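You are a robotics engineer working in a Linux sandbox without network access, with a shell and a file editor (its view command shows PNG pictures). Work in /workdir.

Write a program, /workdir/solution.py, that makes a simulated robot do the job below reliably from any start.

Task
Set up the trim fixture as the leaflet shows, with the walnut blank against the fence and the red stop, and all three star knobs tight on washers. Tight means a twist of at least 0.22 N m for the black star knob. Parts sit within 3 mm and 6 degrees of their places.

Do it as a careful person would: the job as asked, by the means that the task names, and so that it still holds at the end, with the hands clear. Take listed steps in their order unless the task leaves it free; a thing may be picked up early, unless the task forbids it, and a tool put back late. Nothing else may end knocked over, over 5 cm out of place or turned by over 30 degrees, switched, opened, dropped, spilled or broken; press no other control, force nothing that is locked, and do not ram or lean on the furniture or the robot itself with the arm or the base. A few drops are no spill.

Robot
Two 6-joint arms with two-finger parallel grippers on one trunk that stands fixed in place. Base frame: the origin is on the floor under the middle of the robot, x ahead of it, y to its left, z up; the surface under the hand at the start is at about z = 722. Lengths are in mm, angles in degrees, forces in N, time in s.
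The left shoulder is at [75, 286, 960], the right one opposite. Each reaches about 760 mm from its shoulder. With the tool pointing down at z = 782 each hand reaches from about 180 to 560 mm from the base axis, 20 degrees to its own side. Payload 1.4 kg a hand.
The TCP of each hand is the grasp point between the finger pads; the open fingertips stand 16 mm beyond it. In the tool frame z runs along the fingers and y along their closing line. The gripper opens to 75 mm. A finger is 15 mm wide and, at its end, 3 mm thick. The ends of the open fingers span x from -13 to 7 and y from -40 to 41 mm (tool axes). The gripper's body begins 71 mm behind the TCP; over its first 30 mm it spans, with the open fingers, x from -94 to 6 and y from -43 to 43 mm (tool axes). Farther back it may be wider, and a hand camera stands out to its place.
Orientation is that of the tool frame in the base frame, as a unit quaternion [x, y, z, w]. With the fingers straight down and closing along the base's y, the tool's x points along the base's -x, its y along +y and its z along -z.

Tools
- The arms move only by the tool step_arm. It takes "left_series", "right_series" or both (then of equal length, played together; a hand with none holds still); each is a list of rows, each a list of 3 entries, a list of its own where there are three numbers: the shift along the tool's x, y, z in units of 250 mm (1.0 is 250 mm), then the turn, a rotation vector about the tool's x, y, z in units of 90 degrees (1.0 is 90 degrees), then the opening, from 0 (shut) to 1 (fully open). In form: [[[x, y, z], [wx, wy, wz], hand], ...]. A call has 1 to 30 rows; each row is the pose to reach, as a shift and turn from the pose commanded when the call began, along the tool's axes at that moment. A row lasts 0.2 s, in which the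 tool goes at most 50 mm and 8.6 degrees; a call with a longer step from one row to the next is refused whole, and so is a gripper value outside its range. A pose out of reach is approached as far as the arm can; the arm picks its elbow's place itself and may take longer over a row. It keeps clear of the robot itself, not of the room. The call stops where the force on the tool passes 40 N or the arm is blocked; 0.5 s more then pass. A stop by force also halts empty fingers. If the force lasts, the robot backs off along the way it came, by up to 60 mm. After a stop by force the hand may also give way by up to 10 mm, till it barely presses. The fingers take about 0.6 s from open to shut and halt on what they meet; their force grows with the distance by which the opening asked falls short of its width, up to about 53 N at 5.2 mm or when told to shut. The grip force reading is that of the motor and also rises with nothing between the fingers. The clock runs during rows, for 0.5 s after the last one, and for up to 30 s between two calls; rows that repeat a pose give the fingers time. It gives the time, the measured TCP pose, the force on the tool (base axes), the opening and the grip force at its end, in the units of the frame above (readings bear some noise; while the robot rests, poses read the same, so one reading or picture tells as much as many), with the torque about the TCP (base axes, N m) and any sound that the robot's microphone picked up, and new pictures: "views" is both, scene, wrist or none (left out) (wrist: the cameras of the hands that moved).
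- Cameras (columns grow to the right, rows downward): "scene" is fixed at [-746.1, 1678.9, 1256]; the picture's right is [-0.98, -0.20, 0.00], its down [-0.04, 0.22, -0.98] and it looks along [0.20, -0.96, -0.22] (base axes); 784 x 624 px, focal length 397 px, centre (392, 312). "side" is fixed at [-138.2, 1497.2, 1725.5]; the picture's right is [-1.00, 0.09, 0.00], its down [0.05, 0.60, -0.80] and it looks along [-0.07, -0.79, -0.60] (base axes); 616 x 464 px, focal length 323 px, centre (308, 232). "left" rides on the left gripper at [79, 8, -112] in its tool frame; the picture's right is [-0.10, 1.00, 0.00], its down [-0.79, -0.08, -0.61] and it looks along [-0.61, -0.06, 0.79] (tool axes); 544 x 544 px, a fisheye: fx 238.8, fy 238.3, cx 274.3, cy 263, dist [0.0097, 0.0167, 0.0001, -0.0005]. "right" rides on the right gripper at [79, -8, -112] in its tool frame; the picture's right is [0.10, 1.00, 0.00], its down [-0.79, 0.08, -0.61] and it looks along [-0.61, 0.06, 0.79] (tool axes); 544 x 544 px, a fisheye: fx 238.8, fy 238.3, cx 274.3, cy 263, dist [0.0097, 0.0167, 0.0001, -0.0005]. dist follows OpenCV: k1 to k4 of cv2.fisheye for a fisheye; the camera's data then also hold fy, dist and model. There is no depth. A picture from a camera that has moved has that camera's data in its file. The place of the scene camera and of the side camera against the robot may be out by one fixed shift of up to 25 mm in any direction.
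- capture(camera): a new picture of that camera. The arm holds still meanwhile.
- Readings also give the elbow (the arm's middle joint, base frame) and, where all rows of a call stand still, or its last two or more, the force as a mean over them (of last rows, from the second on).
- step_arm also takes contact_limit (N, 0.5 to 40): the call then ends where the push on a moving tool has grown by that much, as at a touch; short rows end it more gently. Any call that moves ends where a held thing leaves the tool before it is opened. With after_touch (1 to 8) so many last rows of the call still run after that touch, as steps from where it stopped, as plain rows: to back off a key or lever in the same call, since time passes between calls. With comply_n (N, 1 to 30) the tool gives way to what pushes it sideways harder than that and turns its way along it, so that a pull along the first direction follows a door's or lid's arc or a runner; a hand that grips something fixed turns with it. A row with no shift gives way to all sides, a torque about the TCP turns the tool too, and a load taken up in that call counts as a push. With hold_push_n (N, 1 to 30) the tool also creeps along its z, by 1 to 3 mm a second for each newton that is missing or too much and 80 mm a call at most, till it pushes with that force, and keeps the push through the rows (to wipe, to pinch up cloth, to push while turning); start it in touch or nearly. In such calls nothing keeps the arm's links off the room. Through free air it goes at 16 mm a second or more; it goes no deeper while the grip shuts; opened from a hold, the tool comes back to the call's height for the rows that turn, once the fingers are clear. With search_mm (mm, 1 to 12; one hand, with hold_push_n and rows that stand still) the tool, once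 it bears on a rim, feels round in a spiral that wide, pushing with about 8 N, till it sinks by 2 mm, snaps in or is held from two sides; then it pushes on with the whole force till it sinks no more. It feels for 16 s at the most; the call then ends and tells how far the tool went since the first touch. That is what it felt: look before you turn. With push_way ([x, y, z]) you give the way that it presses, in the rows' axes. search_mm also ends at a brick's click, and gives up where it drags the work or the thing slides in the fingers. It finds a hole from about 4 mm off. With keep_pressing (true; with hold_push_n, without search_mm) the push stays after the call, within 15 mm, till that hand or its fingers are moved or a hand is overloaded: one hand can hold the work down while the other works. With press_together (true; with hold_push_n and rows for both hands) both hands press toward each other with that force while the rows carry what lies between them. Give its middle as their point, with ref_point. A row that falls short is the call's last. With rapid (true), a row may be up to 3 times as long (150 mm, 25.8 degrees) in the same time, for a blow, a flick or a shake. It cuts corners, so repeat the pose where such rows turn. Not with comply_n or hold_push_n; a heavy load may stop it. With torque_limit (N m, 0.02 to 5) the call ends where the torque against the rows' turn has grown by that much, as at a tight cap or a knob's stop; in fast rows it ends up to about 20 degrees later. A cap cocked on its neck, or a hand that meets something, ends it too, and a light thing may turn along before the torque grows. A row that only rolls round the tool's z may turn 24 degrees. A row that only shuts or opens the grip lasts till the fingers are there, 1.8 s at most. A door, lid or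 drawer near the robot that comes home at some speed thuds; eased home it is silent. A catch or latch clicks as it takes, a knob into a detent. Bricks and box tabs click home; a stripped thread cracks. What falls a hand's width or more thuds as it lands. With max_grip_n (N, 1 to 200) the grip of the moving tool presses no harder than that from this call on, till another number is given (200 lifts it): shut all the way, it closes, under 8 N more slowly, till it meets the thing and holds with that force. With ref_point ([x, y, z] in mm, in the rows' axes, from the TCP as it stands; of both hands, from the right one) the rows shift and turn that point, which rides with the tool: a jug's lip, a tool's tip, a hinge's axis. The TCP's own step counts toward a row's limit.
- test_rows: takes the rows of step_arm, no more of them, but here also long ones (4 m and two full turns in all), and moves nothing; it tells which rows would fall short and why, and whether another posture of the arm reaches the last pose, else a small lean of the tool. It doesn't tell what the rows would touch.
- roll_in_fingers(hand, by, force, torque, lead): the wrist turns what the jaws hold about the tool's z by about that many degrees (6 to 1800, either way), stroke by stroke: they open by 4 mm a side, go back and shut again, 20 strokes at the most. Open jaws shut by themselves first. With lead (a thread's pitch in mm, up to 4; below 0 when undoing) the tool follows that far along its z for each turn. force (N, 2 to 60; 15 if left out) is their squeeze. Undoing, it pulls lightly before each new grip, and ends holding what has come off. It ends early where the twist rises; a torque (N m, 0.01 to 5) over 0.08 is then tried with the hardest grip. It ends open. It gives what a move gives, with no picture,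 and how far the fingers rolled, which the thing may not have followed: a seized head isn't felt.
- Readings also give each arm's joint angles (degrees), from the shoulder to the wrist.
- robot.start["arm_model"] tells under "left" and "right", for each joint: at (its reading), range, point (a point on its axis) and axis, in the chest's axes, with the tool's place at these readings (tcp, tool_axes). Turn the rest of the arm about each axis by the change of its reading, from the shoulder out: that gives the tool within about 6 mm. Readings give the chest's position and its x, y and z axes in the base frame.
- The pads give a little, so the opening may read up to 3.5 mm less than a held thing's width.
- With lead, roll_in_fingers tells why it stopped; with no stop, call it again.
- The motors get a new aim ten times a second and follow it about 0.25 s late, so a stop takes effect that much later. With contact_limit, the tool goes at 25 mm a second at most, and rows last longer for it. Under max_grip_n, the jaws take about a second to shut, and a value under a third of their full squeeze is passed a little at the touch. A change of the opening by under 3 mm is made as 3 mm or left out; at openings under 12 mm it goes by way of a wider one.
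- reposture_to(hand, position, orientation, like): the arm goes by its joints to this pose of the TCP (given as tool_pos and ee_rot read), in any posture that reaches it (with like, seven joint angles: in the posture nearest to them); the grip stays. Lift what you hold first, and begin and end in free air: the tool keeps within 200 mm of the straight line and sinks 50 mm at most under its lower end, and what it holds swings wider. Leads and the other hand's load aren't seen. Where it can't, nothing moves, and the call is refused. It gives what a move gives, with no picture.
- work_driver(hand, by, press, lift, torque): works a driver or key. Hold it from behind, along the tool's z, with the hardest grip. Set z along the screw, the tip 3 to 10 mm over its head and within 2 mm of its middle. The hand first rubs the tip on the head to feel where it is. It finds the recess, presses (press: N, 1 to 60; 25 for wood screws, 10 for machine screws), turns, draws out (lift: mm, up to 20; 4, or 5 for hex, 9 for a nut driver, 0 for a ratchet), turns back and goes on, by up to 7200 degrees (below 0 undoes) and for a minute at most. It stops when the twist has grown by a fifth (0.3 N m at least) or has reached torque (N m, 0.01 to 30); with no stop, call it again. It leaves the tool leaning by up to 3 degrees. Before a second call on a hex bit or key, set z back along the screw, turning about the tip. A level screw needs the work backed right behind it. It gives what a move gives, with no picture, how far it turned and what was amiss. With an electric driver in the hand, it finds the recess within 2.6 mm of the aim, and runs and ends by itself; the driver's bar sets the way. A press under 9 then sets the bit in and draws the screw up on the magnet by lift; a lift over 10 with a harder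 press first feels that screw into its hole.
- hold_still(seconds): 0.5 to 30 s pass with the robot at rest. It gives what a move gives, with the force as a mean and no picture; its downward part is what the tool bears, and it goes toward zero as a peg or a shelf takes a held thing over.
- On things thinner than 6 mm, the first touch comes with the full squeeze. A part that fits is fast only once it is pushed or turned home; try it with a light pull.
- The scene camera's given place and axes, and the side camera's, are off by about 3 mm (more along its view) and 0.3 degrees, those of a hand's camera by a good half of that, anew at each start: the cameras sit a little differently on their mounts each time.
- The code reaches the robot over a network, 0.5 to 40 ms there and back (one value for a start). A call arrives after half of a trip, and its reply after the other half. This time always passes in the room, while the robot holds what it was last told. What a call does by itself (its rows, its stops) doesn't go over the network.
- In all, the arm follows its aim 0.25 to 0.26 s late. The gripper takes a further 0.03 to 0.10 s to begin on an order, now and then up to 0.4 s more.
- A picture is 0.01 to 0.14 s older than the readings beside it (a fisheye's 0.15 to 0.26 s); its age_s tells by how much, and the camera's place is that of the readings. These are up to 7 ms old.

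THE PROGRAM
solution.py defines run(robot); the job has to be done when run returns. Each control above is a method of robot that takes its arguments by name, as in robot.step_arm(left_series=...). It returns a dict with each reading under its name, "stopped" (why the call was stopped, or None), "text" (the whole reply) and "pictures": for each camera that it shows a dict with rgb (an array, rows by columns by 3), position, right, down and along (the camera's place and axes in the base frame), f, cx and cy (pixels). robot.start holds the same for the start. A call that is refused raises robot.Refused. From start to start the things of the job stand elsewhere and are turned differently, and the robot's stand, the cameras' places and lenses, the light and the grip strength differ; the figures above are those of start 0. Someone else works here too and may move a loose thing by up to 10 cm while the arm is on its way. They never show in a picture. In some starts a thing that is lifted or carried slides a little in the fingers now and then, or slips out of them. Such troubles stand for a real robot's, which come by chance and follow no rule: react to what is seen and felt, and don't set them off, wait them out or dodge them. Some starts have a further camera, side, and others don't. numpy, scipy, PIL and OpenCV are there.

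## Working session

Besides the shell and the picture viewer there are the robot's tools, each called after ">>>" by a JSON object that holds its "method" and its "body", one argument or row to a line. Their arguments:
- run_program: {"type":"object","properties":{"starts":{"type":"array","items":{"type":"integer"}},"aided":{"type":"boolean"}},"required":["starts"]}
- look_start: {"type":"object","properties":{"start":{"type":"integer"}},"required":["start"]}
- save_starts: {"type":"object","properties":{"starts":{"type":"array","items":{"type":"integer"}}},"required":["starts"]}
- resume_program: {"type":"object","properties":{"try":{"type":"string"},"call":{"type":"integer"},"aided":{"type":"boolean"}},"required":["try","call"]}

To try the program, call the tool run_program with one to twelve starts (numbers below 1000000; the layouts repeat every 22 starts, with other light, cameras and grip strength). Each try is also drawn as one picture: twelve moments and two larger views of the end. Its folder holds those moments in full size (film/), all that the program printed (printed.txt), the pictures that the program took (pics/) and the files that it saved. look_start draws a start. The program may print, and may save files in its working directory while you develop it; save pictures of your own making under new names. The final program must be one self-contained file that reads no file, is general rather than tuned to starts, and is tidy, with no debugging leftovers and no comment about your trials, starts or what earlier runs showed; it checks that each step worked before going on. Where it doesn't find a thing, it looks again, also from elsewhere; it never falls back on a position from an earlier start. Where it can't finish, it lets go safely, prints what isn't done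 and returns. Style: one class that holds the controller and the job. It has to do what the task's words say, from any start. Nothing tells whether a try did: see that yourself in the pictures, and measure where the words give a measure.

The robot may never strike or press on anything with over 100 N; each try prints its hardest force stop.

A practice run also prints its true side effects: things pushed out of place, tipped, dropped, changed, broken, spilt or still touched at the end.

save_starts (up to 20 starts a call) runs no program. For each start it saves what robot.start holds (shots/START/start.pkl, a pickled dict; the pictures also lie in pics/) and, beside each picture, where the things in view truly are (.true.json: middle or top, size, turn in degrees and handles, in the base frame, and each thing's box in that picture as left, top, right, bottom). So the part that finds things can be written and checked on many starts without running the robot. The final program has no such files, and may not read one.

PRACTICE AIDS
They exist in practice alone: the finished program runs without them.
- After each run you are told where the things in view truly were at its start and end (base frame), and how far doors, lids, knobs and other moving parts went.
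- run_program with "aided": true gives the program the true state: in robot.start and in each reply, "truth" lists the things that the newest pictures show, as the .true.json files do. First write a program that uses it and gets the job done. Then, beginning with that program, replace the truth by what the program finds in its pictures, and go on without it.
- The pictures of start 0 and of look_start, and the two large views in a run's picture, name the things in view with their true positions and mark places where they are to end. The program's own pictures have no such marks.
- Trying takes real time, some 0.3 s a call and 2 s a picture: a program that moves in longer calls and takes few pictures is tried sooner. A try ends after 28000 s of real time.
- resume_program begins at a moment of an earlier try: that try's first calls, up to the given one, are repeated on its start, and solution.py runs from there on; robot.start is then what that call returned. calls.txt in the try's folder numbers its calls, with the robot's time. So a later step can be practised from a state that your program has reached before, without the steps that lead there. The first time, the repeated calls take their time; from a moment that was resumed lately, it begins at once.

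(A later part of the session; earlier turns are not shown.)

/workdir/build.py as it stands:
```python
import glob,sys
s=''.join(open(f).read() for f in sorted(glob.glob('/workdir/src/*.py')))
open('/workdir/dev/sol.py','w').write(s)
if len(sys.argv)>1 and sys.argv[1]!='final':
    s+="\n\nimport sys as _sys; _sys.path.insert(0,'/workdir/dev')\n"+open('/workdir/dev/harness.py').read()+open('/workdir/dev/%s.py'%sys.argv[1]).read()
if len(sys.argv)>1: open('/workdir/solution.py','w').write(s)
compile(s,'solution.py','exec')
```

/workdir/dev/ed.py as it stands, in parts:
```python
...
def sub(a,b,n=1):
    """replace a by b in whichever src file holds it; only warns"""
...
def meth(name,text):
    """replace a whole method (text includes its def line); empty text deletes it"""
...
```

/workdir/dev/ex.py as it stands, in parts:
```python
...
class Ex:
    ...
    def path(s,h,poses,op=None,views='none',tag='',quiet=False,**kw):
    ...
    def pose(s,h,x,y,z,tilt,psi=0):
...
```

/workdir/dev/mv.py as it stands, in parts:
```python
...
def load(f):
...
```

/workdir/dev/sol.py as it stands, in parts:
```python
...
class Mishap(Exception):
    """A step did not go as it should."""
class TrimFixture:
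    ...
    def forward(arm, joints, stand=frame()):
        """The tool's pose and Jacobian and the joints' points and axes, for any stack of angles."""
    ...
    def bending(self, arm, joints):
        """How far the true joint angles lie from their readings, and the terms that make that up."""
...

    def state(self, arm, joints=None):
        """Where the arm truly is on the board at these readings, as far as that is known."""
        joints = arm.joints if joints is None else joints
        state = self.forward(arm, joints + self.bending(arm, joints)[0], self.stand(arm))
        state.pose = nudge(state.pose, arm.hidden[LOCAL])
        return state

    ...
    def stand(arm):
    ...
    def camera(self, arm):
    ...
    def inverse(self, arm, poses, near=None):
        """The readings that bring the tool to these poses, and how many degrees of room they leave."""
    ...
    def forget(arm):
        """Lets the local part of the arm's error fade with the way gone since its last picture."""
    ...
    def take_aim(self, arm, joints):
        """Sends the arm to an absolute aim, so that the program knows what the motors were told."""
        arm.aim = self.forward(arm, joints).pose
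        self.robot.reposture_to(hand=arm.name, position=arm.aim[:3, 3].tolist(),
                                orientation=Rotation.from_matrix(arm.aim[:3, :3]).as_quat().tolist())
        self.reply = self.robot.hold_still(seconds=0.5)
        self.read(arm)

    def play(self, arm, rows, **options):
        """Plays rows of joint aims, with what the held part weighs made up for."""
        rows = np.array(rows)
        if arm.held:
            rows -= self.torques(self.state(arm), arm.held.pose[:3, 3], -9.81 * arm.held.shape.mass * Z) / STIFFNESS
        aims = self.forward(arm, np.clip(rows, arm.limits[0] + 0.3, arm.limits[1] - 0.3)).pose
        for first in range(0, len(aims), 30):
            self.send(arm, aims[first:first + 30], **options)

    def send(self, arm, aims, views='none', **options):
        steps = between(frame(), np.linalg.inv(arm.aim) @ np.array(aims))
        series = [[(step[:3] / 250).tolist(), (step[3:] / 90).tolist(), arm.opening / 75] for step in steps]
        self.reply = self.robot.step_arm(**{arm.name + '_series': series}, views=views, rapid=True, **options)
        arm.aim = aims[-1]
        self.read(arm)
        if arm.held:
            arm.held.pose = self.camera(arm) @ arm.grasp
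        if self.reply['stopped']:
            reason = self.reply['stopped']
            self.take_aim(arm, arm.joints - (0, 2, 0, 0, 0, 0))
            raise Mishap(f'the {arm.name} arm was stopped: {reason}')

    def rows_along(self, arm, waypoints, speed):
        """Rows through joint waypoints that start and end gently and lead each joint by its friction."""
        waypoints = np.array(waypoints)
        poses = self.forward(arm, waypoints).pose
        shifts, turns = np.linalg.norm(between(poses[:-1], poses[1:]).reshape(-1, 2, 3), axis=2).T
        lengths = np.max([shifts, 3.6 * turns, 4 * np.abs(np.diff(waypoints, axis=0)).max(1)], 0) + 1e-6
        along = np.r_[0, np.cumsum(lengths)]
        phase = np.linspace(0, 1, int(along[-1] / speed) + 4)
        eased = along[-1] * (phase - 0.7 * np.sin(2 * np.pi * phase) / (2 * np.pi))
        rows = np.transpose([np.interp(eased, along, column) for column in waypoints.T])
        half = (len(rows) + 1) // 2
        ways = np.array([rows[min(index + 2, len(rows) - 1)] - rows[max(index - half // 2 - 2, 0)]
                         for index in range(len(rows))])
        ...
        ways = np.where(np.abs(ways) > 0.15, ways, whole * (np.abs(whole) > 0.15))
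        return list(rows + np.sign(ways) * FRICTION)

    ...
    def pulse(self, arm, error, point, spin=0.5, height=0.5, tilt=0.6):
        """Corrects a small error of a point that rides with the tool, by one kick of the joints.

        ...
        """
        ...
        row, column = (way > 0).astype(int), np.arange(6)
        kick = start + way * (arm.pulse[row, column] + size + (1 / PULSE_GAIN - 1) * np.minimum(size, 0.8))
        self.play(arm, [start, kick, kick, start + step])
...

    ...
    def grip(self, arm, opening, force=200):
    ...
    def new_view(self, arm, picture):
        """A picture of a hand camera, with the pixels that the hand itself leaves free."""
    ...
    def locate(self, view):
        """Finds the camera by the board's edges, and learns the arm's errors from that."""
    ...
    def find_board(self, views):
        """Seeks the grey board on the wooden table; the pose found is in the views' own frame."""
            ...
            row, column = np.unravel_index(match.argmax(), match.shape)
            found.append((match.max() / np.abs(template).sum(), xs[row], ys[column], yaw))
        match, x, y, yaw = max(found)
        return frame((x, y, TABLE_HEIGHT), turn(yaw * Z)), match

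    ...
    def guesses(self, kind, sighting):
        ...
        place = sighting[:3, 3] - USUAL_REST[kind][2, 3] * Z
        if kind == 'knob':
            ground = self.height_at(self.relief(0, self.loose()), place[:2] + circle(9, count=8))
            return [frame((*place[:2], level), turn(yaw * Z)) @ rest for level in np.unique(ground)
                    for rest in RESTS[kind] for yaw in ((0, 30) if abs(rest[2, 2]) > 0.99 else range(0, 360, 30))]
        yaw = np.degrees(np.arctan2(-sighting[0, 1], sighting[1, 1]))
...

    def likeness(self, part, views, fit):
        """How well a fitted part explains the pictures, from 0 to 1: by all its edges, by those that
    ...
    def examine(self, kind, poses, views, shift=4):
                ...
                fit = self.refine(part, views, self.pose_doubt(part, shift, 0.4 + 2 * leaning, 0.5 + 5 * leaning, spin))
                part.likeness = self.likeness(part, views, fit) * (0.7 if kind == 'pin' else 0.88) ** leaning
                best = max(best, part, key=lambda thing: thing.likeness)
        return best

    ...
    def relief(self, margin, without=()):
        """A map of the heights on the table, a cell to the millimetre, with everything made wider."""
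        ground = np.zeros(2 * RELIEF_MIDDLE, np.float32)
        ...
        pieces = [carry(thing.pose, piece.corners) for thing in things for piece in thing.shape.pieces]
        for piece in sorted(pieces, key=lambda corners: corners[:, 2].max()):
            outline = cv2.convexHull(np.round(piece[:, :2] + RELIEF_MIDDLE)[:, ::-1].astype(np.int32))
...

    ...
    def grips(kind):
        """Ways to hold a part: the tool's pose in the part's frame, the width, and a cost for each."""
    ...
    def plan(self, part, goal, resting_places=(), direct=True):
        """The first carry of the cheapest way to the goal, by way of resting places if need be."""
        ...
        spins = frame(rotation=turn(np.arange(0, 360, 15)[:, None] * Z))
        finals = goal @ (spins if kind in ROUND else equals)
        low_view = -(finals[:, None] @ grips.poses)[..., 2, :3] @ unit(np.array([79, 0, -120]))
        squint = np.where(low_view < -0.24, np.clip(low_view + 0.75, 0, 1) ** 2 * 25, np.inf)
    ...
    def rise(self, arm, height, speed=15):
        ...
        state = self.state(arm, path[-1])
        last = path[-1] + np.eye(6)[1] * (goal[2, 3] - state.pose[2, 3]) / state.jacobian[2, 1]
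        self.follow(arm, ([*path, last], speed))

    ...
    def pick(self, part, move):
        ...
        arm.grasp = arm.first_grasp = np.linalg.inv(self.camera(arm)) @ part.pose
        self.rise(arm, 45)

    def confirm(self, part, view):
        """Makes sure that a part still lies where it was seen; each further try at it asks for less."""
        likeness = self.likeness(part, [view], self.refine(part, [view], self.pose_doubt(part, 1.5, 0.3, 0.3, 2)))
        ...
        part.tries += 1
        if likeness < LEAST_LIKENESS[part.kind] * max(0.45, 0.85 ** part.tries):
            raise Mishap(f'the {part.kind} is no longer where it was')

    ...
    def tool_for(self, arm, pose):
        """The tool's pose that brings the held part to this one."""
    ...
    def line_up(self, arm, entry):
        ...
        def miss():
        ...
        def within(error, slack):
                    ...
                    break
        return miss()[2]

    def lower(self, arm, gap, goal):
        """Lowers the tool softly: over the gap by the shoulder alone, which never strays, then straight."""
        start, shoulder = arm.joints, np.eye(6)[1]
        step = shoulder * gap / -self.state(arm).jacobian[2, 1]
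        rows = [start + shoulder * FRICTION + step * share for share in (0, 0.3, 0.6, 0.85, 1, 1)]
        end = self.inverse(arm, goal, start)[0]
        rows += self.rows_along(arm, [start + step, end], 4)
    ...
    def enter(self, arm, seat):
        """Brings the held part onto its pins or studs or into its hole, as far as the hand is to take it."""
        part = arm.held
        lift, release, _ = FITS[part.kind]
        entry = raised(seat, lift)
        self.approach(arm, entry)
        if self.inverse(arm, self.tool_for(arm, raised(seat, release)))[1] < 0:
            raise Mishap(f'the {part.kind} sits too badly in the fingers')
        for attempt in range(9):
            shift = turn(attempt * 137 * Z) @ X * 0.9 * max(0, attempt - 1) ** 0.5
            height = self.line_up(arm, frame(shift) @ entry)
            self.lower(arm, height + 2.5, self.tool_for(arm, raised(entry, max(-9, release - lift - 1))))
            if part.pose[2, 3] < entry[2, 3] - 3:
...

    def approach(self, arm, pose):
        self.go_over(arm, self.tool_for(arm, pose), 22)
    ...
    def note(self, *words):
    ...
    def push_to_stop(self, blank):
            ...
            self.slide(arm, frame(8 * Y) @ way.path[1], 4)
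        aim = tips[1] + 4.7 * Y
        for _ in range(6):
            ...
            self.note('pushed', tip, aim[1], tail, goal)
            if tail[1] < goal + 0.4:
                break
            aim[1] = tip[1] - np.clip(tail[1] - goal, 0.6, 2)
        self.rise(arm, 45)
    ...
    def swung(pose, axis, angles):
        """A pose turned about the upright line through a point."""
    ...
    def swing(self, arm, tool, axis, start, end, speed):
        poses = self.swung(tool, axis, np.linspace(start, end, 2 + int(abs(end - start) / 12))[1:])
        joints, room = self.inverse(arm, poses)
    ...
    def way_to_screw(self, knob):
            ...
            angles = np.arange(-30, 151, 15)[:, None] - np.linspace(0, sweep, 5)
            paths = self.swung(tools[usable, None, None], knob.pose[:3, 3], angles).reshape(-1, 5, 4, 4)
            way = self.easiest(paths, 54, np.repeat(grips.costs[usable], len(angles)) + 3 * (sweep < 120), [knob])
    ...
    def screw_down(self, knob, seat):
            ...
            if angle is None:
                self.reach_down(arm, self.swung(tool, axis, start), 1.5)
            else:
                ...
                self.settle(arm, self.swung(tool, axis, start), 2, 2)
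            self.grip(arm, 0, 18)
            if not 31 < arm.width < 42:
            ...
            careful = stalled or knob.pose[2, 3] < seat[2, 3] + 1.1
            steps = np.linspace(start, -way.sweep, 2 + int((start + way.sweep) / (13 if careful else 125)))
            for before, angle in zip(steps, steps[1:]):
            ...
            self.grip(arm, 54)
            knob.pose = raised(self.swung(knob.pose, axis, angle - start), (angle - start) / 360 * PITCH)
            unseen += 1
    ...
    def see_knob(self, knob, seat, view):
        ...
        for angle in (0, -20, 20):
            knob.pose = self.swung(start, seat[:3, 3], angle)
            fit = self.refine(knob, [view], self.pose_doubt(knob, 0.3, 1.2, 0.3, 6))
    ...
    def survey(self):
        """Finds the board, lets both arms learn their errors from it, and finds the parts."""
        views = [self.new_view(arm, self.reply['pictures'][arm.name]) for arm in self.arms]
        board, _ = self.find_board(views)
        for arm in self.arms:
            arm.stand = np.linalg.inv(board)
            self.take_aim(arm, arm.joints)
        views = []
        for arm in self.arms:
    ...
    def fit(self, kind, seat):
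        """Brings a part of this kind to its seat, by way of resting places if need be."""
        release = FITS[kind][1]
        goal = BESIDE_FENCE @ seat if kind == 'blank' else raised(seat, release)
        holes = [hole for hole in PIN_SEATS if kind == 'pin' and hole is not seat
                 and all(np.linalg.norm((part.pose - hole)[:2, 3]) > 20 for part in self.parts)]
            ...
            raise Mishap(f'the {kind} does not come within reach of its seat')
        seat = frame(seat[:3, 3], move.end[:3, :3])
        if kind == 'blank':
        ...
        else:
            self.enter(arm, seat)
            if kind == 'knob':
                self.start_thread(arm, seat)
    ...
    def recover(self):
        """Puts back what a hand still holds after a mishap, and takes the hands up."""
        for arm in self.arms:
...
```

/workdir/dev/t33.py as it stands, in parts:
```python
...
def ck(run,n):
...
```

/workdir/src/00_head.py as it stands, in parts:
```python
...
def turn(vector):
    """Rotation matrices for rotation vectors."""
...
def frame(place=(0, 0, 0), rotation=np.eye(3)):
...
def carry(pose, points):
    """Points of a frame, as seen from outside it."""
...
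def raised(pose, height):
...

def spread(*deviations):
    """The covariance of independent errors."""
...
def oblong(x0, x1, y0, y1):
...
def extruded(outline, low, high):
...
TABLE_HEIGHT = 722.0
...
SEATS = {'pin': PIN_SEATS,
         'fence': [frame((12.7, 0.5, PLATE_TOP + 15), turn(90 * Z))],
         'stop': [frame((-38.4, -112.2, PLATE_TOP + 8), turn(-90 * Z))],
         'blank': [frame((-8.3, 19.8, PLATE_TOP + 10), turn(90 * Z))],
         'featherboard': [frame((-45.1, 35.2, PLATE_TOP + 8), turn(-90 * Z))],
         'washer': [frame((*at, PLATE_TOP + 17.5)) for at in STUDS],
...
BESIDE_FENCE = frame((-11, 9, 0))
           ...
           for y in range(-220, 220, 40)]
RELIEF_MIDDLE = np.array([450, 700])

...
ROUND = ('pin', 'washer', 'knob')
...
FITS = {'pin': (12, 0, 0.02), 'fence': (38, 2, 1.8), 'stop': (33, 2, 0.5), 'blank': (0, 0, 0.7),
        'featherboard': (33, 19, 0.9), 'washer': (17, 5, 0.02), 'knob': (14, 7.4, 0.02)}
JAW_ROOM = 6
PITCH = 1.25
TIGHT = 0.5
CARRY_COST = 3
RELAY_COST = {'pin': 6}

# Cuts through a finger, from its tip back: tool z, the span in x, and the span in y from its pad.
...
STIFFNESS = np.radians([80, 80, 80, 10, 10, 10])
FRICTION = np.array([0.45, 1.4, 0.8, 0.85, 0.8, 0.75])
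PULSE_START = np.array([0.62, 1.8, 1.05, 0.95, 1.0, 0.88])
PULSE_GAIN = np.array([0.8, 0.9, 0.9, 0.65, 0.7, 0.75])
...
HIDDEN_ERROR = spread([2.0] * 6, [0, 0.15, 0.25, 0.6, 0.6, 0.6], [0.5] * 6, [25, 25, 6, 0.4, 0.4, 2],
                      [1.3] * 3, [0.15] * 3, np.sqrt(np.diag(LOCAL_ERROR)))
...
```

```bash
cd /workdir && export OMP_NUM_THREADS=1 OPENBLAS_NUM_THREADS=1 && cat > /tmp/e.py <<'E'
from ed import *
# shelf
sub("RELIEF_MIDDLE = np.array([450, 700])","SHELF = extruded(oblong(-90, 175, -440, 440), 800, 865)\nRELIEF_MIDDLE = np.array([450, 700])")
sub("""        for piece in sorted(pieces, key=lambda corners: corners[:, 2].max()):""",
"""        pieces += [carry(self.stand(arm), SHELF) for arm in self.arms]
        for piece in sorted(pieces, key=lambda corners: corners[:, 2].max()):""")
sub('''"""A map of the heights on the table, a cell to the millimetre, with everything made wider."""''',
    '''"""A map of the heights on and over the table, a cell to the millimetre, with everything made wider."""''')
# friction
sub("FRICTION = np.array(","SHOULDER = np.eye(6)[1]\nLEAST_BEND = 22\nFRICTION = np.array(")
sub("""    def state(self, arm, joints=None):""",'''    def stickiness(self, arm, joints):
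        """Each joint's friction against its usual one; the shoulder's grows with its load."""
        return 1 + SHOULDER * (0.075 * np.abs(self.bending(arm, joints)[1]) - 0.7)

    def state(self, arm, joints=None):''')
sub("return list(rows + np.sign(ways) * FRICTION)","return list(rows + np.sign(ways) * FRICTION * self.stickiness(arm, rows))")
sub("kick = start + way * (arm.pulse[row, column] + size + (1 / PULSE_GAIN - 1) * np.minimum(size, 0.8))",
"""breakaway = arm.pulse[row, column] * self.stickiness(arm, start)
        kick = start + way * (breakaway + size + (1 / PULSE_GAIN - 1) * np.minimum(size, 0.8))""")
sub("""        start, shoulder = arm.joints, np.eye(6)[1]
        step = shoulder * gap / -self.state(arm).jacobian[2, 1]
        rows = [start + shoulder * FRICTION + step * share for share in (0, 0.3, 0.6, 0.85, 1, 1)]
""","""        start, lead = arm.joints, SHOULDER * FRICTION * self.stickiness(arm, arm.joints)
        step = SHOULDER * gap / -self.state(arm).jacobian[2, 1]
        rows = [start + lead + step * share for share in (0, 0.3, 0.6, 0.85, 1, 1)]
""")
sub("last = path[-1] + np.eye(6)[1] *","last = path[-1] + SHOULDER *")
sub("self.take_aim(arm, arm.joints - (0, 2, 0, 0, 0, 0))","self.take_aim(arm, arm.joints - 2 * SHOULDER)")
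# aims
sub("""        aims = self.forward(arm, np.clip(rows,""","""        rows[:, 2] = np.maximum(rows[:, 2], LEAST_BEND)
        aims = self.forward(arm, np.clip(rows,""")
sub("""position=arm.aim[:3, 3].tolist(),
""","""position=arm.aim[:3, 3].tolist(), like=np.insert(joints, 2, 0).tolist(),
""")
sub("""                self.rise(arm, 45)

    def attempt""","""                self.rise(arm, 45)
            self.take_aim(arm, arm.joints)

    def attempt""")
sub("""            arm.stand = np.linalg.inv(board)
            self.take_aim(arm, arm.joints)
""","""            arm.stand = np.linalg.inv(board)
""")
sub("and takes the hands up.","takes the hands up and renews their aims.")
sub("""        return miss()[2]
""","""        if not within(miss()[0] * (1, 1, 0, 1, 1, 1), 3):
            raise Mishap(f'the {part.kind} could not be lined up')
        return miss()[2]
""")
# fence lean
sub("""def spread(*deviations):""",'''def swung(pose, pivot, vector):
    """The pose turned about a point, by each of these rotation vectors."""
    return frame(pivot, turn(vector)) @ frame(-pivot) @ pose


def spread(*deviations):''')
meth('swung','')
sub("self.swung(tool, axis, np.linspace(start, end, 2 + int(abs(end - start) / 12))[1:])","swung(tool, axis, np.linspace(start * Z, end * Z, 2 + int(abs(end - start) / 12))[1:])")
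sub("self.swung(tools[usable, None, None], knob.pose[:3, 3], angles)","swung(tools[usable, None, None], knob.pose[:3, 3], angles[..., None] * Z)")
sub("self.swung(tool, axis, start)","swung(tool, axis, start * Z)",2)
sub("self.swung(knob.pose, axis, angle - start)","swung(knob.pose, axis, (angle - start) * Z)")
sub("self.swung(start, seat[:3, 3], angle)","swung(start, seat[:3, 3], angle * Z)")
sub("""        entry = raised(seat, lift)
        self.approach(arm, entry)
""","""        entry = raised(seat, lift)
        lean = self.lean_for_reach(arm, entry) if part.kind == 'fence' else 0
        if lean:
            pivot, release = entry[:3, 3] - 15 * Z, max(release, lift - 45 / lean - 7)
            entry, seat = swung(entry, pivot, -lean * Y), swung(seat, pivot - lift * Z, -lean * Y)
        self.note('lean', lean)
        self.approach(arm, entry)
""")
sub("""    def approach(self, arm, pose):""",'''    def lean_for_reach(self, arm, entry):
        """How far a part has to lean on its way in, so that the elbow stays bent enough to be steered."""
        tools = swung(self.tool_for(arm, entry), entry[:3, 3], -np.arange(MOST_LEAN + 1)[:, None] * Y)
        joints, room = self.inverse(arm, tools)
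        return np.argmax(np.r_[((joints[:, 2] > 41) & (room >= 0))[:-1], True])

    def approach(self, arm, pose):''')
sub("JAW_ROOM = 6","MOST_LEAN = 5\nJAW_ROOM = 6")
sub("""        release = FITS[kind][1]
        goal = BESIDE_FENCE @ seat if kind == 'blank' else raised(seat, release)
""","""        goal = BESIDE_FENCE @ seat if kind == 'blank' else raised(seat, FITS[kind][1])
        if kind == 'fence':
            goal = swung(raised(seat, FITS[kind][0]), seat[:3, 3], -MOST_LEAN * Y)
""")
sub("seat = frame(seat[:3, 3], move.end[:3, :3])","seat = seat @ np.linalg.inv(goal) @ move.end")
# knob
sub("self.grip(arm, 0, 18)","self.grip(arm, 0, 30)")
sub("(13 if careful else 125)","(11 if careful else 125)")
# push
sub("""            if tail[1] < goal + 0.4:
                break
            aim[1] = tip[1] - np.clip(tail[1] - goal, 0.6, 2)""","""            if tail[1] < goal + 0.6:
                break
            aim[1] = tip[1] - np.clip(tail[1] - goal - 0.3, 0.5, 1.3)""")
sub("aim = tips[1] + 4.7 * Y","aim = tips[1] + 5 * Y")
sub("max(0.45, 0.85 ** part.tries)","max(0.45, 0.75 ** part.tries)")
sub("""                part.likeness = self.likeness(part, views, fit) * (0.7 if kind == 'pin' else 0.88) ** leaning
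""","""                unusual = leaning + (kind == 'fence' and abs(pose[2, 2]) < 0.5)
                part.likeness = self.likeness(part, views, fit) * (0.7 if kind == 'pin' else 0.88) ** unusual
""")
E
PYTHONPATH=dev python3 /tmp/e.py && python3 build.py && grep -n "swung" src/*.py | cut -c1-170; cat dev/t34.py
```

```text
src/00_head.py:62:def swung(pose, pivot, vector):
src/62_parts.py:123:            entry, seat = swung(entry, pivot, -lean * Y), swung(seat, pivot - lift * Z, -lean * Y)
src/62_parts.py:145:        tools = swung(self.tool_for(arm, entry), entry[:3, 3], -np.arange(MOST_LEAN + 1)[:, None] * Y)
src/65_knob.py:4:        poses = swung(tool, axis, np.linspace(start * Z, end * Z, 2 + int(abs(end - start) / 12))[1:])
src/65_knob.py:24:            paths = swung(tools[usable, None, None], knob.pose[:3, 3], angles[..., None] * Z).reshape(-1, 5, 4, 4)
src/65_knob.py:52:                self.reach_down(arm, swung(tool, axis, start * Z), 1.5)
src/65_knob.py:55:                self.settle(arm, swung(tool, axis, start * Z), 2, 2)
src/65_knob.py:68:            knob.pose = raised(swung(knob.pose, axis, (angle - start) * Z), (angle - start) / 360 * PITCH)
src/65_knob.py:83:            knob.pose = swung(start, seat[:3, 3], angle * Z)
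src/70_job.py:56:            goal = swung(raised(seat, FITS[kind][0]), seat[:3, 3], -MOST_LEAN * Y)
from t33 import *
for run in sys.argv[1:]:
    c=ck(run,2); p=[t for t in c.parts if t.kind=='fence'][0]; g=c.grips('fence'); gr=[c.relief(m,[p]) for m in(2,6)]
    eq=frame(rotation=EQUAL_TURNS['fence']); print(run,[(t.kind[:2],t.pose[:2,3].round().tolist()) for t in c.parts if t.kind in('stop','blank','featherboard')])
    pitch=np.degrees(np.arctan2(g.poses[:,0,2],-g.poses[:,2,2])).round(); x=carry(g.poses,(-2,0,3))[:,0].round(); side=np.sign(g.poses[:,1,1])
    for name,poses in (('pick',p.pose@eq),('place',raised(SEATS['fence'][0],2)@eq),('place3',nudge(raised(SEATS['fence'][0],2)@eq,(0,0,0,0,-3,0)))):
        s=c.station(poses,g,gr,0,6 if name=='pick' else 3,.3 if name=='pick' else 1)
        for xx in (-60,-30,0,30,60):
            m=(x==xx)&(side>0)&(np.abs(pitch)<=45); print('  ',name,xx,' '.join('%4.1f'%v if v<99 else '   .' for v in s.cost[0][m][np.argsort(pitch[m])]))
```

```bash
cd /workdir && export OMP_NUM_THREADS=1 OPENBLAS_NUM_THREADS=1 && cat > /tmp/e.py <<'E'
from ed import *
sub("""        lean = self.lean_for_reach(arm, entry) if part.kind == 'fence' else 0
        if lean:
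            pivot, release = entry[:3, 3] - 15 * Z, max(release, lift - 45 / lean - 7)
            entry, seat = swung(entry, pivot, -lean * Y), swung(seat, pivot - lift * Z, -lean * Y)
""","""        lean = self.lean_for_reach(arm, entry) if part.kind == 'fence' else 0
        if lean:
            entry = swung(entry, entry[:3, 3] - 15 * Z, -lean * Y)
            seat, release = raised(entry, -lift), max(release, lift - 7 - 45 / lean)
""")
meth('look','''
    def snap(self, arm):
        self.send(arm, [arm.aim], views='wrist')
        self.forget(arm)
        return self.new_view(arm, self.reply['pictures'][arm.name])

    def look(self, arm):
        """Takes a picture with the arm at rest and finds the camera in it."""
        view = self.snap(arm)
        self.locate(view)
        if arm.held:
            arm.held.pose = self.camera(arm) @ arm.grasp
        return view
''')
sub("""        views = [self.new_view(arm, self.reply['pictures'][arm.name]) for arm in self.arms]
        board, _ = self.find_board(views)
""","""        for arm in self.arms:
            arm.stand, arm.hidden, arm.doubt = frame(), np.zeros(36), HIDDEN_ERROR.copy()
        board = self.find_board([self.snap(arm) for arm in self.arms])
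""")
sub("""        match, x, y, yaw = max(found)
        return frame((x, y, TABLE_HEIGHT), turn(yaw * Z)), match""","""        _, x, y, yaw = max(found)
        return frame((x, y, TABLE_HEIGHT), turn(yaw * Z))""")
sub("found.append((match.max() / np.abs(template).sum(), xs[row], ys[column], yaw))","found.append((match.max(), xs[row], ys[column], yaw))")
E
PYTHONPATH=dev python3 /tmp/e.py && python3 build.py && cd dev && cat > t37.py <<'E'
from t33 import *
for f in sorted(glob.glob('/workdir/runs/02[12]*/ck_2.pkl')):
    run=f.split('/')[-2]; c=ck(run,2); p=[t for t in c.parts if t.kind=='fence'][0]; seat=SEATS['fence'][0]
    goal=swung(raised(seat,38),seat[:3,3],-MOST_LEAN*Y); m=c.plan(p,goal)
    if not m: print(run,'NONE',p.pose[2,:3]); continue
    a=m.arm; s=seat@np.linalg.inv(goal)@m.end; e=raised(s,38)
    q,room=c.inverse(a,swung(e@m.grip,e[:3,3],-np.arange(6)[:,None]*Y))
    print(run,int(run[-3:])%22,a.name,'c%.1f s%.1f st%d'%(m.cost,m.strain,m.station),'grip',carry(m.grip,(-2,0,3))[0].round(),'lean',np.degrees(np.arccos(-(e@m.grip)[2,2])).round(),'J4',np.where(room>=0,q[:,2],0).round())
E
python3 t37.py
```

```text
021_start220 0 left c5.1 s0.4 st1 grip -15.0 lean 15.0 J4 [37. 41. 45. 48. 51. 54.]
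021_start221 1 left c4.3 s0.1 st1 grip 0.0 lean 10.0 J4 [41. 44. 48. 51. 53. 56.]
021_start224 4 left c4.3 s0.1 st1 grip 0.0 lean 10.0 J4 [41. 45. 48. 51. 54. 56.]
021_start232 12 left c4.4 s0.1 st1 grip 0.0 lean 10.0 J4 [40. 44. 47. 50. 53. 55.]
021_start240 20 left c4.4 s0.3 st1 grip 15.0 lean 10.0 J4 [43. 46. 50. 52. 55. 57.]
022_start242 0 left c5.1 s0.4 st1 grip 15.0 lean 15.0 J4 [37. 41. 45. 48. 51. 54.]
022_start243 1 left c4.3 s0.1 st1 grip 0.0 lean 10.0 J4 [40. 44. 47. 50. 53. 56.]
022_start244 2 left c5.2 s0.5 st1 grip -15.0 lean 15.0 J4 [37. 41. 45. 48. 51. 54.]
022_start245 3 left c5.0 s0.4 st1 grip -15.0 lean 15.0 J4 [40. 44. 47. 50. 53. 56.]
022_start247 5 left c9.4 s1.7 st1 grip -30.0 lean 25.0 J4 [ 0.  0. 32. 37. 41. 44.]
022_start250 8 left c5.6 s0.5 st1 grip 15.0 lean 15.0 J4 [32. 37. 41. 45. 48. 51.]
022_start251 NONE [-0.  1. -0.]
022_start253 11 left c4.4 s0.3 st1 grip -15.0 lean 10.0 J4 [42. 46. 49. 52. 55. 57.]
022_start254 NONE [ 0.  1. -0.]
022_start256 14 left c8.2 s1.1 st1 grip 30.0 lean 20.0 J4 [ 0.  0. 29. 35. 40. 44.]
022_start260 18 left c4.3 s0.3 st1 grip -15.0 lean 10.0 J4 [44. 47. 50. 53. 56. 58.]
```

```bash
cd /workdir && export OMP_NUM_THREADS=1 OPENBLAS_NUM_THREADS=1 && cat > /tmp/e.py <<'E'
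from ed import *
sub("""        entry = raised(seat, lift)
        lean = self.lean_for_reach(arm, entry) if part.kind == 'fence' else 0
        if lean:
            entry = swung(entry, entry[:3, 3] - 15 * Z, -lean * Y)
            seat, release = raised(entry, -lift), max(release, lift - 7 - 45 / lean)
        self.note('lean', lean)
""","""        entry = raised(seat, lift)
        release = max(release, lift - 7 - HOLE_PLAY / (np.hypot(*seat[:2, 2]) + 1e-3))
        self.note('lean', np.degrees(np.hypot(*seat[:2, 2])), release)
""")
sub('''as far as the hand is to take it."""''','''as far as the hand is to take it.

        A part that has to lean is let go as soon as the play of its holes is used up.
        """''')
meth('lean_for_reach','')
sub("MOST_LEAN = 5\n","LEANS = {'fence': np.arange(6)}\nHOLE_PLAY = 0.8\n")
sub("""        if kind == 'fence':
            goal = swung(raised(seat, FITS[kind][0]), seat[:3, 3], -MOST_LEAN * Y)
""","")
sub("""        seat = seat @ np.linalg.inv(goal) @ move.end
""","""        seat = frame(seat[:3, 3], move.end[:3, :3].round(9 if kind in ROUND else 0))
""")
sub("""            self.enter(arm, seat)
""","""            self.enter(arm, raised(move.end, -FITS[kind][1]))
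""")
sub("""        finals = goal @ (spins if kind in ROUND else equals)
""","""        leans = LEANS.get(kind, np.zeros(1))[:, None, None]
        finals = swung(goal @ (spins if kind in ROUND else equals), goal[:3, 3] - 15 * Z, -leans * Y).reshape(-1, 4, 4)
""")
sub("""        if kind == 'knob':
            squint = squint + np.where(grips.widths > 37, np.inf, 0)
""","""        if kind == 'knob':
            squint = squint + np.where(grips.widths > 37, np.inf, 0)
        squint = squint + LEAN_COST * np.repeat(leans, len(finals) // len(leans))[:, None]
""")
sub("CARRY_COST = 3\n","CARRY_COST = 3\nLEAN_COST = 2.3\n")
E
PYTHONPATH=dev python3 /tmp/e.py && python3 build.py && cd dev && cat > t37.py <<'E'
from t33 import *
for f in sorted(glob.glob('/workdir/runs/02[12]*/ck_2.pkl')):
    run=f.split('/')[-2]; c=ck(run,2); p=[t for t in c.parts if t.kind=='fence'][0]; seat=SEATS['fence'][0]
    if abs(p.pose[2,2])<.5: p.pose=p.pose@frame(rotation=turn(90*X))
    goal=raised(seat,2); t0=time.time(); m=c.plan(p,goal)
    if not m: print(run,'NONE',p.pose[2,:3]); continue
    a=m.arm; e=raised(m.end,36)
    q,room=c.inverse(a,np.array([e,m.end])@m.grip)
    print(run,int(run[-3:])%22,a.name,'c%.1f s%.1f st%d'%(m.cost,m.strain,m.station),'grip',carry(m.grip,(-2,0,3))[0].round(),'pitch',np.degrees(np.arccos(-(e@m.grip)[2,2])).round(),'lean',np.degrees(np.hypot(*m.end[:2,2])).round(),'J4',np.where(room>=0,q[:,2],0).round(),m.end[:3,3],'%.0fs'%(time.time()-t0))
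E
python3 t37.py
```

```text
021_start220 0 left c7.0 s0.5 st1 grip 15.0 pitch 20.0 lean 0.0 J4 [42. 47.] [12.7  0.5 45.9] 1s
021_start221 1 left c4.9 s0.4 st1 grip -15.0 pitch 15.0 lean 0.0 J4 [49. 53.] [12.7  0.5 45.9] 1s
021_start224 4 left c4.8 s0.4 st1 grip -15.0 pitch 15.0 lean 0.0 J4 [49. 53.] [12.7  0.5 45.9] 1s
021_start232 12 left c5.0 s0.4 st1 grip 15.0 pitch 15.0 lean 0.0 J4 [49. 53.] [12.7  0.5 45.9] 1s
021_start240 20 left c5.1 s0.4 st1 grip 15.0 pitch 15.0 lean 0.0 J4 [48. 52.] [12.7  0.5 45.9] 1s
022_start242 0 left c7.0 s0.6 st1 grip 15.0 pitch 20.0 lean 0.0 J4 [42. 47.] [12.7  0.5 45.9] 1s
022_start243 1 left c4.9 s0.4 st1 grip 15.0 pitch 15.0 lean 0.0 J4 [49. 53.] [12.7  0.5 45.9] 1s
022_start244 2 left c7.1 s0.7 st1 grip 15.0 pitch 20.0 lean 0.0 J4 [42. 47.] [12.7  0.5 45.9] 1s
022_start245 3 left c6.4 s0.7 st1 grip -15.0 pitch 20.0 lean 0.0 J4 [45. 49.] [12.7  0.5 45.9] 1s
022_start247 5 left c10.8 s0.3 st5 grip 0.0 pitch 10.0 lean 0.0 J4 [124. 125.] [-210.  140.   15.] 2s
022_start250 8 left c8.2 s1.5 st1 grip -30.0 pitch 20.0 lean 0.0 J4 [41. 46.] [12.7  0.5 45.9] 1s
022_start251 9 left c6.4 s0.5 st1 grip 15.0 pitch 15.0 lean 0.0 J4 [42. 47.] [12.7  0.5 45.9] 1s
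022_start253 11 left c5.2 s0.4 st1 grip 15.0 pitch 15.0 lean 0.0 J4 [47. 51.] [12.7  0.5 45.9] 1s
022_start254 12 left c5.1 s0.4 st1 grip -15.0 pitch 15.0 lean 0.0 J4 [48. 52.] [12.7  0.5 45.9] 1s
022_start256 14 left c16.3 s1.4 st1 grip 30.0 pitch 25.0 lean 2.0 J4 [35. 41.] [12.2  0.5 45.9] 1s
022_start260 18 left c5.0 s0.4 st1 grip -15.0 pitch 15.0 lean 0.0 J4 [48. 52.] [12.7  0.5 45.9] 1s
```

```bash
cd /workdir && export OMP_NUM_THREADS=1 OPENBLAS_NUM_THREADS=1 && cat > /tmp/e.py <<'E'
from ed import *
sub("""        goal = BESIDE_FENCE @ seat if kind == 'blank' else raised(seat, FITS[kind][1])
""","""        hardest = FITS[kind][0 if kind in LEANS else 1]
        goal = BESIDE_FENCE @ seat if kind == 'blank' else raised(seat, hardest)
""")
sub("raised(move.end, -FITS[kind][1])","raised(move.end, -hardest)")
E
PYTHONPATH=dev python3 /tmp/e.py && python3 build.py && cd dev && sed -i 's/goal=raised(seat,2)/goal=raised(seat,38)/; s/e=raised(m.end,36)/e=raised(m.end,22)/' t37.py && python3 t37.py; sed -n '/def fit/,/def misfit/p' ../src/70_job.py
```

```text
021_start220 0 left c8.3 s0.8 st1 grip 15.0 pitch 25.0 lean 0.0 J4 [42. 46.] [12.7  0.5 81.9] 2s
021_start221 1 left c5.6 s0.4 st1 grip -15.0 pitch 15.0 lean 0.0 J4 [45. 49.] [12.7  0.5 81.9] 1s
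021_start224 4 left c5.6 s0.4 st1 grip -15.0 pitch 15.0 lean 0.0 J4 [46. 49.] [12.7  0.5 81.9] 1s
021_start232 12 left c5.8 s0.5 st1 grip -15.0 pitch 20.0 lean 0.0 J4 [49. 52.] [12.7  0.5 81.9] 1s
021_start240 20 left c5.9 s0.5 st1 grip 15.0 pitch 20.0 lean 0.0 J4 [48. 51.] [12.7  0.5 81.9] 1s
022_start242 0 left c8.3 s1.2 st1 grip -30.0 pitch 20.0 lean 0.0 J4 [41. 45.] [12.7  0.5 81.9] 1s
022_start243 1 left c5.7 s0.5 st1 grip 15.0 pitch 20.0 lean 0.0 J4 [49. 52.] [12.7  0.5 81.9] 1s
022_start244 2 left c8.5 s1.3 st1 grip -30.0 pitch 20.0 lean 0.0 J4 [40. 44.] [12.7  0.5 81.9] 1s
022_start245 3 left c7.5 s1.2 st1 grip -30.0 pitch 20.0 lean 0.0 J4 [43. 47.] [12.7  0.5 81.9] 1s
022_start247 5 left c10.9 s0.3 st4 grip 0.0 pitch 10.0 lean 0.0 J4 [125. 125.] [-210.  140.   15.] 2s
022_start250 8 left c9.2 s0.3 st4 grip 0.0 pitch 10.0 lean 0.0 J4 [108. 109.] [-280. -140.   15.] 2s
022_start251 9 left c7.7 s0.6 st1 grip 15.0 pitch 20.0 lean 0.0 J4 [41. 45.] [12.7  0.5 81.9] 1s
022_start253 11 left c5.9 s0.5 st1 grip -15.0 pitch 20.0 lean 0.0 J4 [48. 51.] [12.7  0.5 81.9] 1s
022_start254 12 left c5.9 s0.6 st1 grip 15.0 pitch 20.0 lean 0.0 J4 [48. 52.] [12.7  0.5 81.9] 1s
022_start256 14 left c18.9 s1.8 st1 grip 30.0 pitch 30.0 lean 2.0 J4 [34. 39.] [12.2  0.5 81.9] 1s
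022_start260 18 left c5.7 s0.5 st1 grip -15.0 pitch 20.0 lean 0.0 J4 [49. 52.] [12.7  0.5 81.9] 2s
    def fit(self, kind, seat):
        """Brings a part of this kind to its seat, by way of resting places if need be."""
        hardest = FITS[kind][0 if kind in LEANS else 1]
        goal = BESIDE_FENCE @ seat if kind == 'blank' else raised(seat, hardest)
        holes = [hole for hole in PIN_SEATS if kind == 'pin' and hole is not seat
                 and all(np.linalg.norm((part.pose - hole)[:2, 3]) > 20 for part in self.parts)]
        near = goal
        for _ in range(6):
            move = self.take(self.fetch(kind, near), goal, holes)
            arm, part, near, holes = move.arm, move.arm.held, move.end, ()
            if move.station == 1:
                break
            self.set_aside(arm, move.end)
            part.tries = 0
        else:
            raise Mishap(f'the {kind} does not come within reach of its seat')
        seat = frame(seat[:3, 3], move.end[:3, :3].round(9 if kind in ROUND else 0))
        if kind == 'blank':
            self.put_down(arm, move.end)
            self.push_to_stop(part)
            arm = self.squeeze_to_fence(part)
        else:
            self.enter(arm, raised(move.end, -hardest))
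            if kind == 'knob':
                self.start_thread(arm, seat)
                seat = part.pose
            else:
                self.let_go(arm)
            self.rise(arm, 45)
        self.check_seat(part, seat, [self.look(arm)])
        part.placed = True
        return part

    def misfit(self, part, seat, views):
```

```bash
cd /workdir && python3 build.py e6
```

```text
(no output)
```

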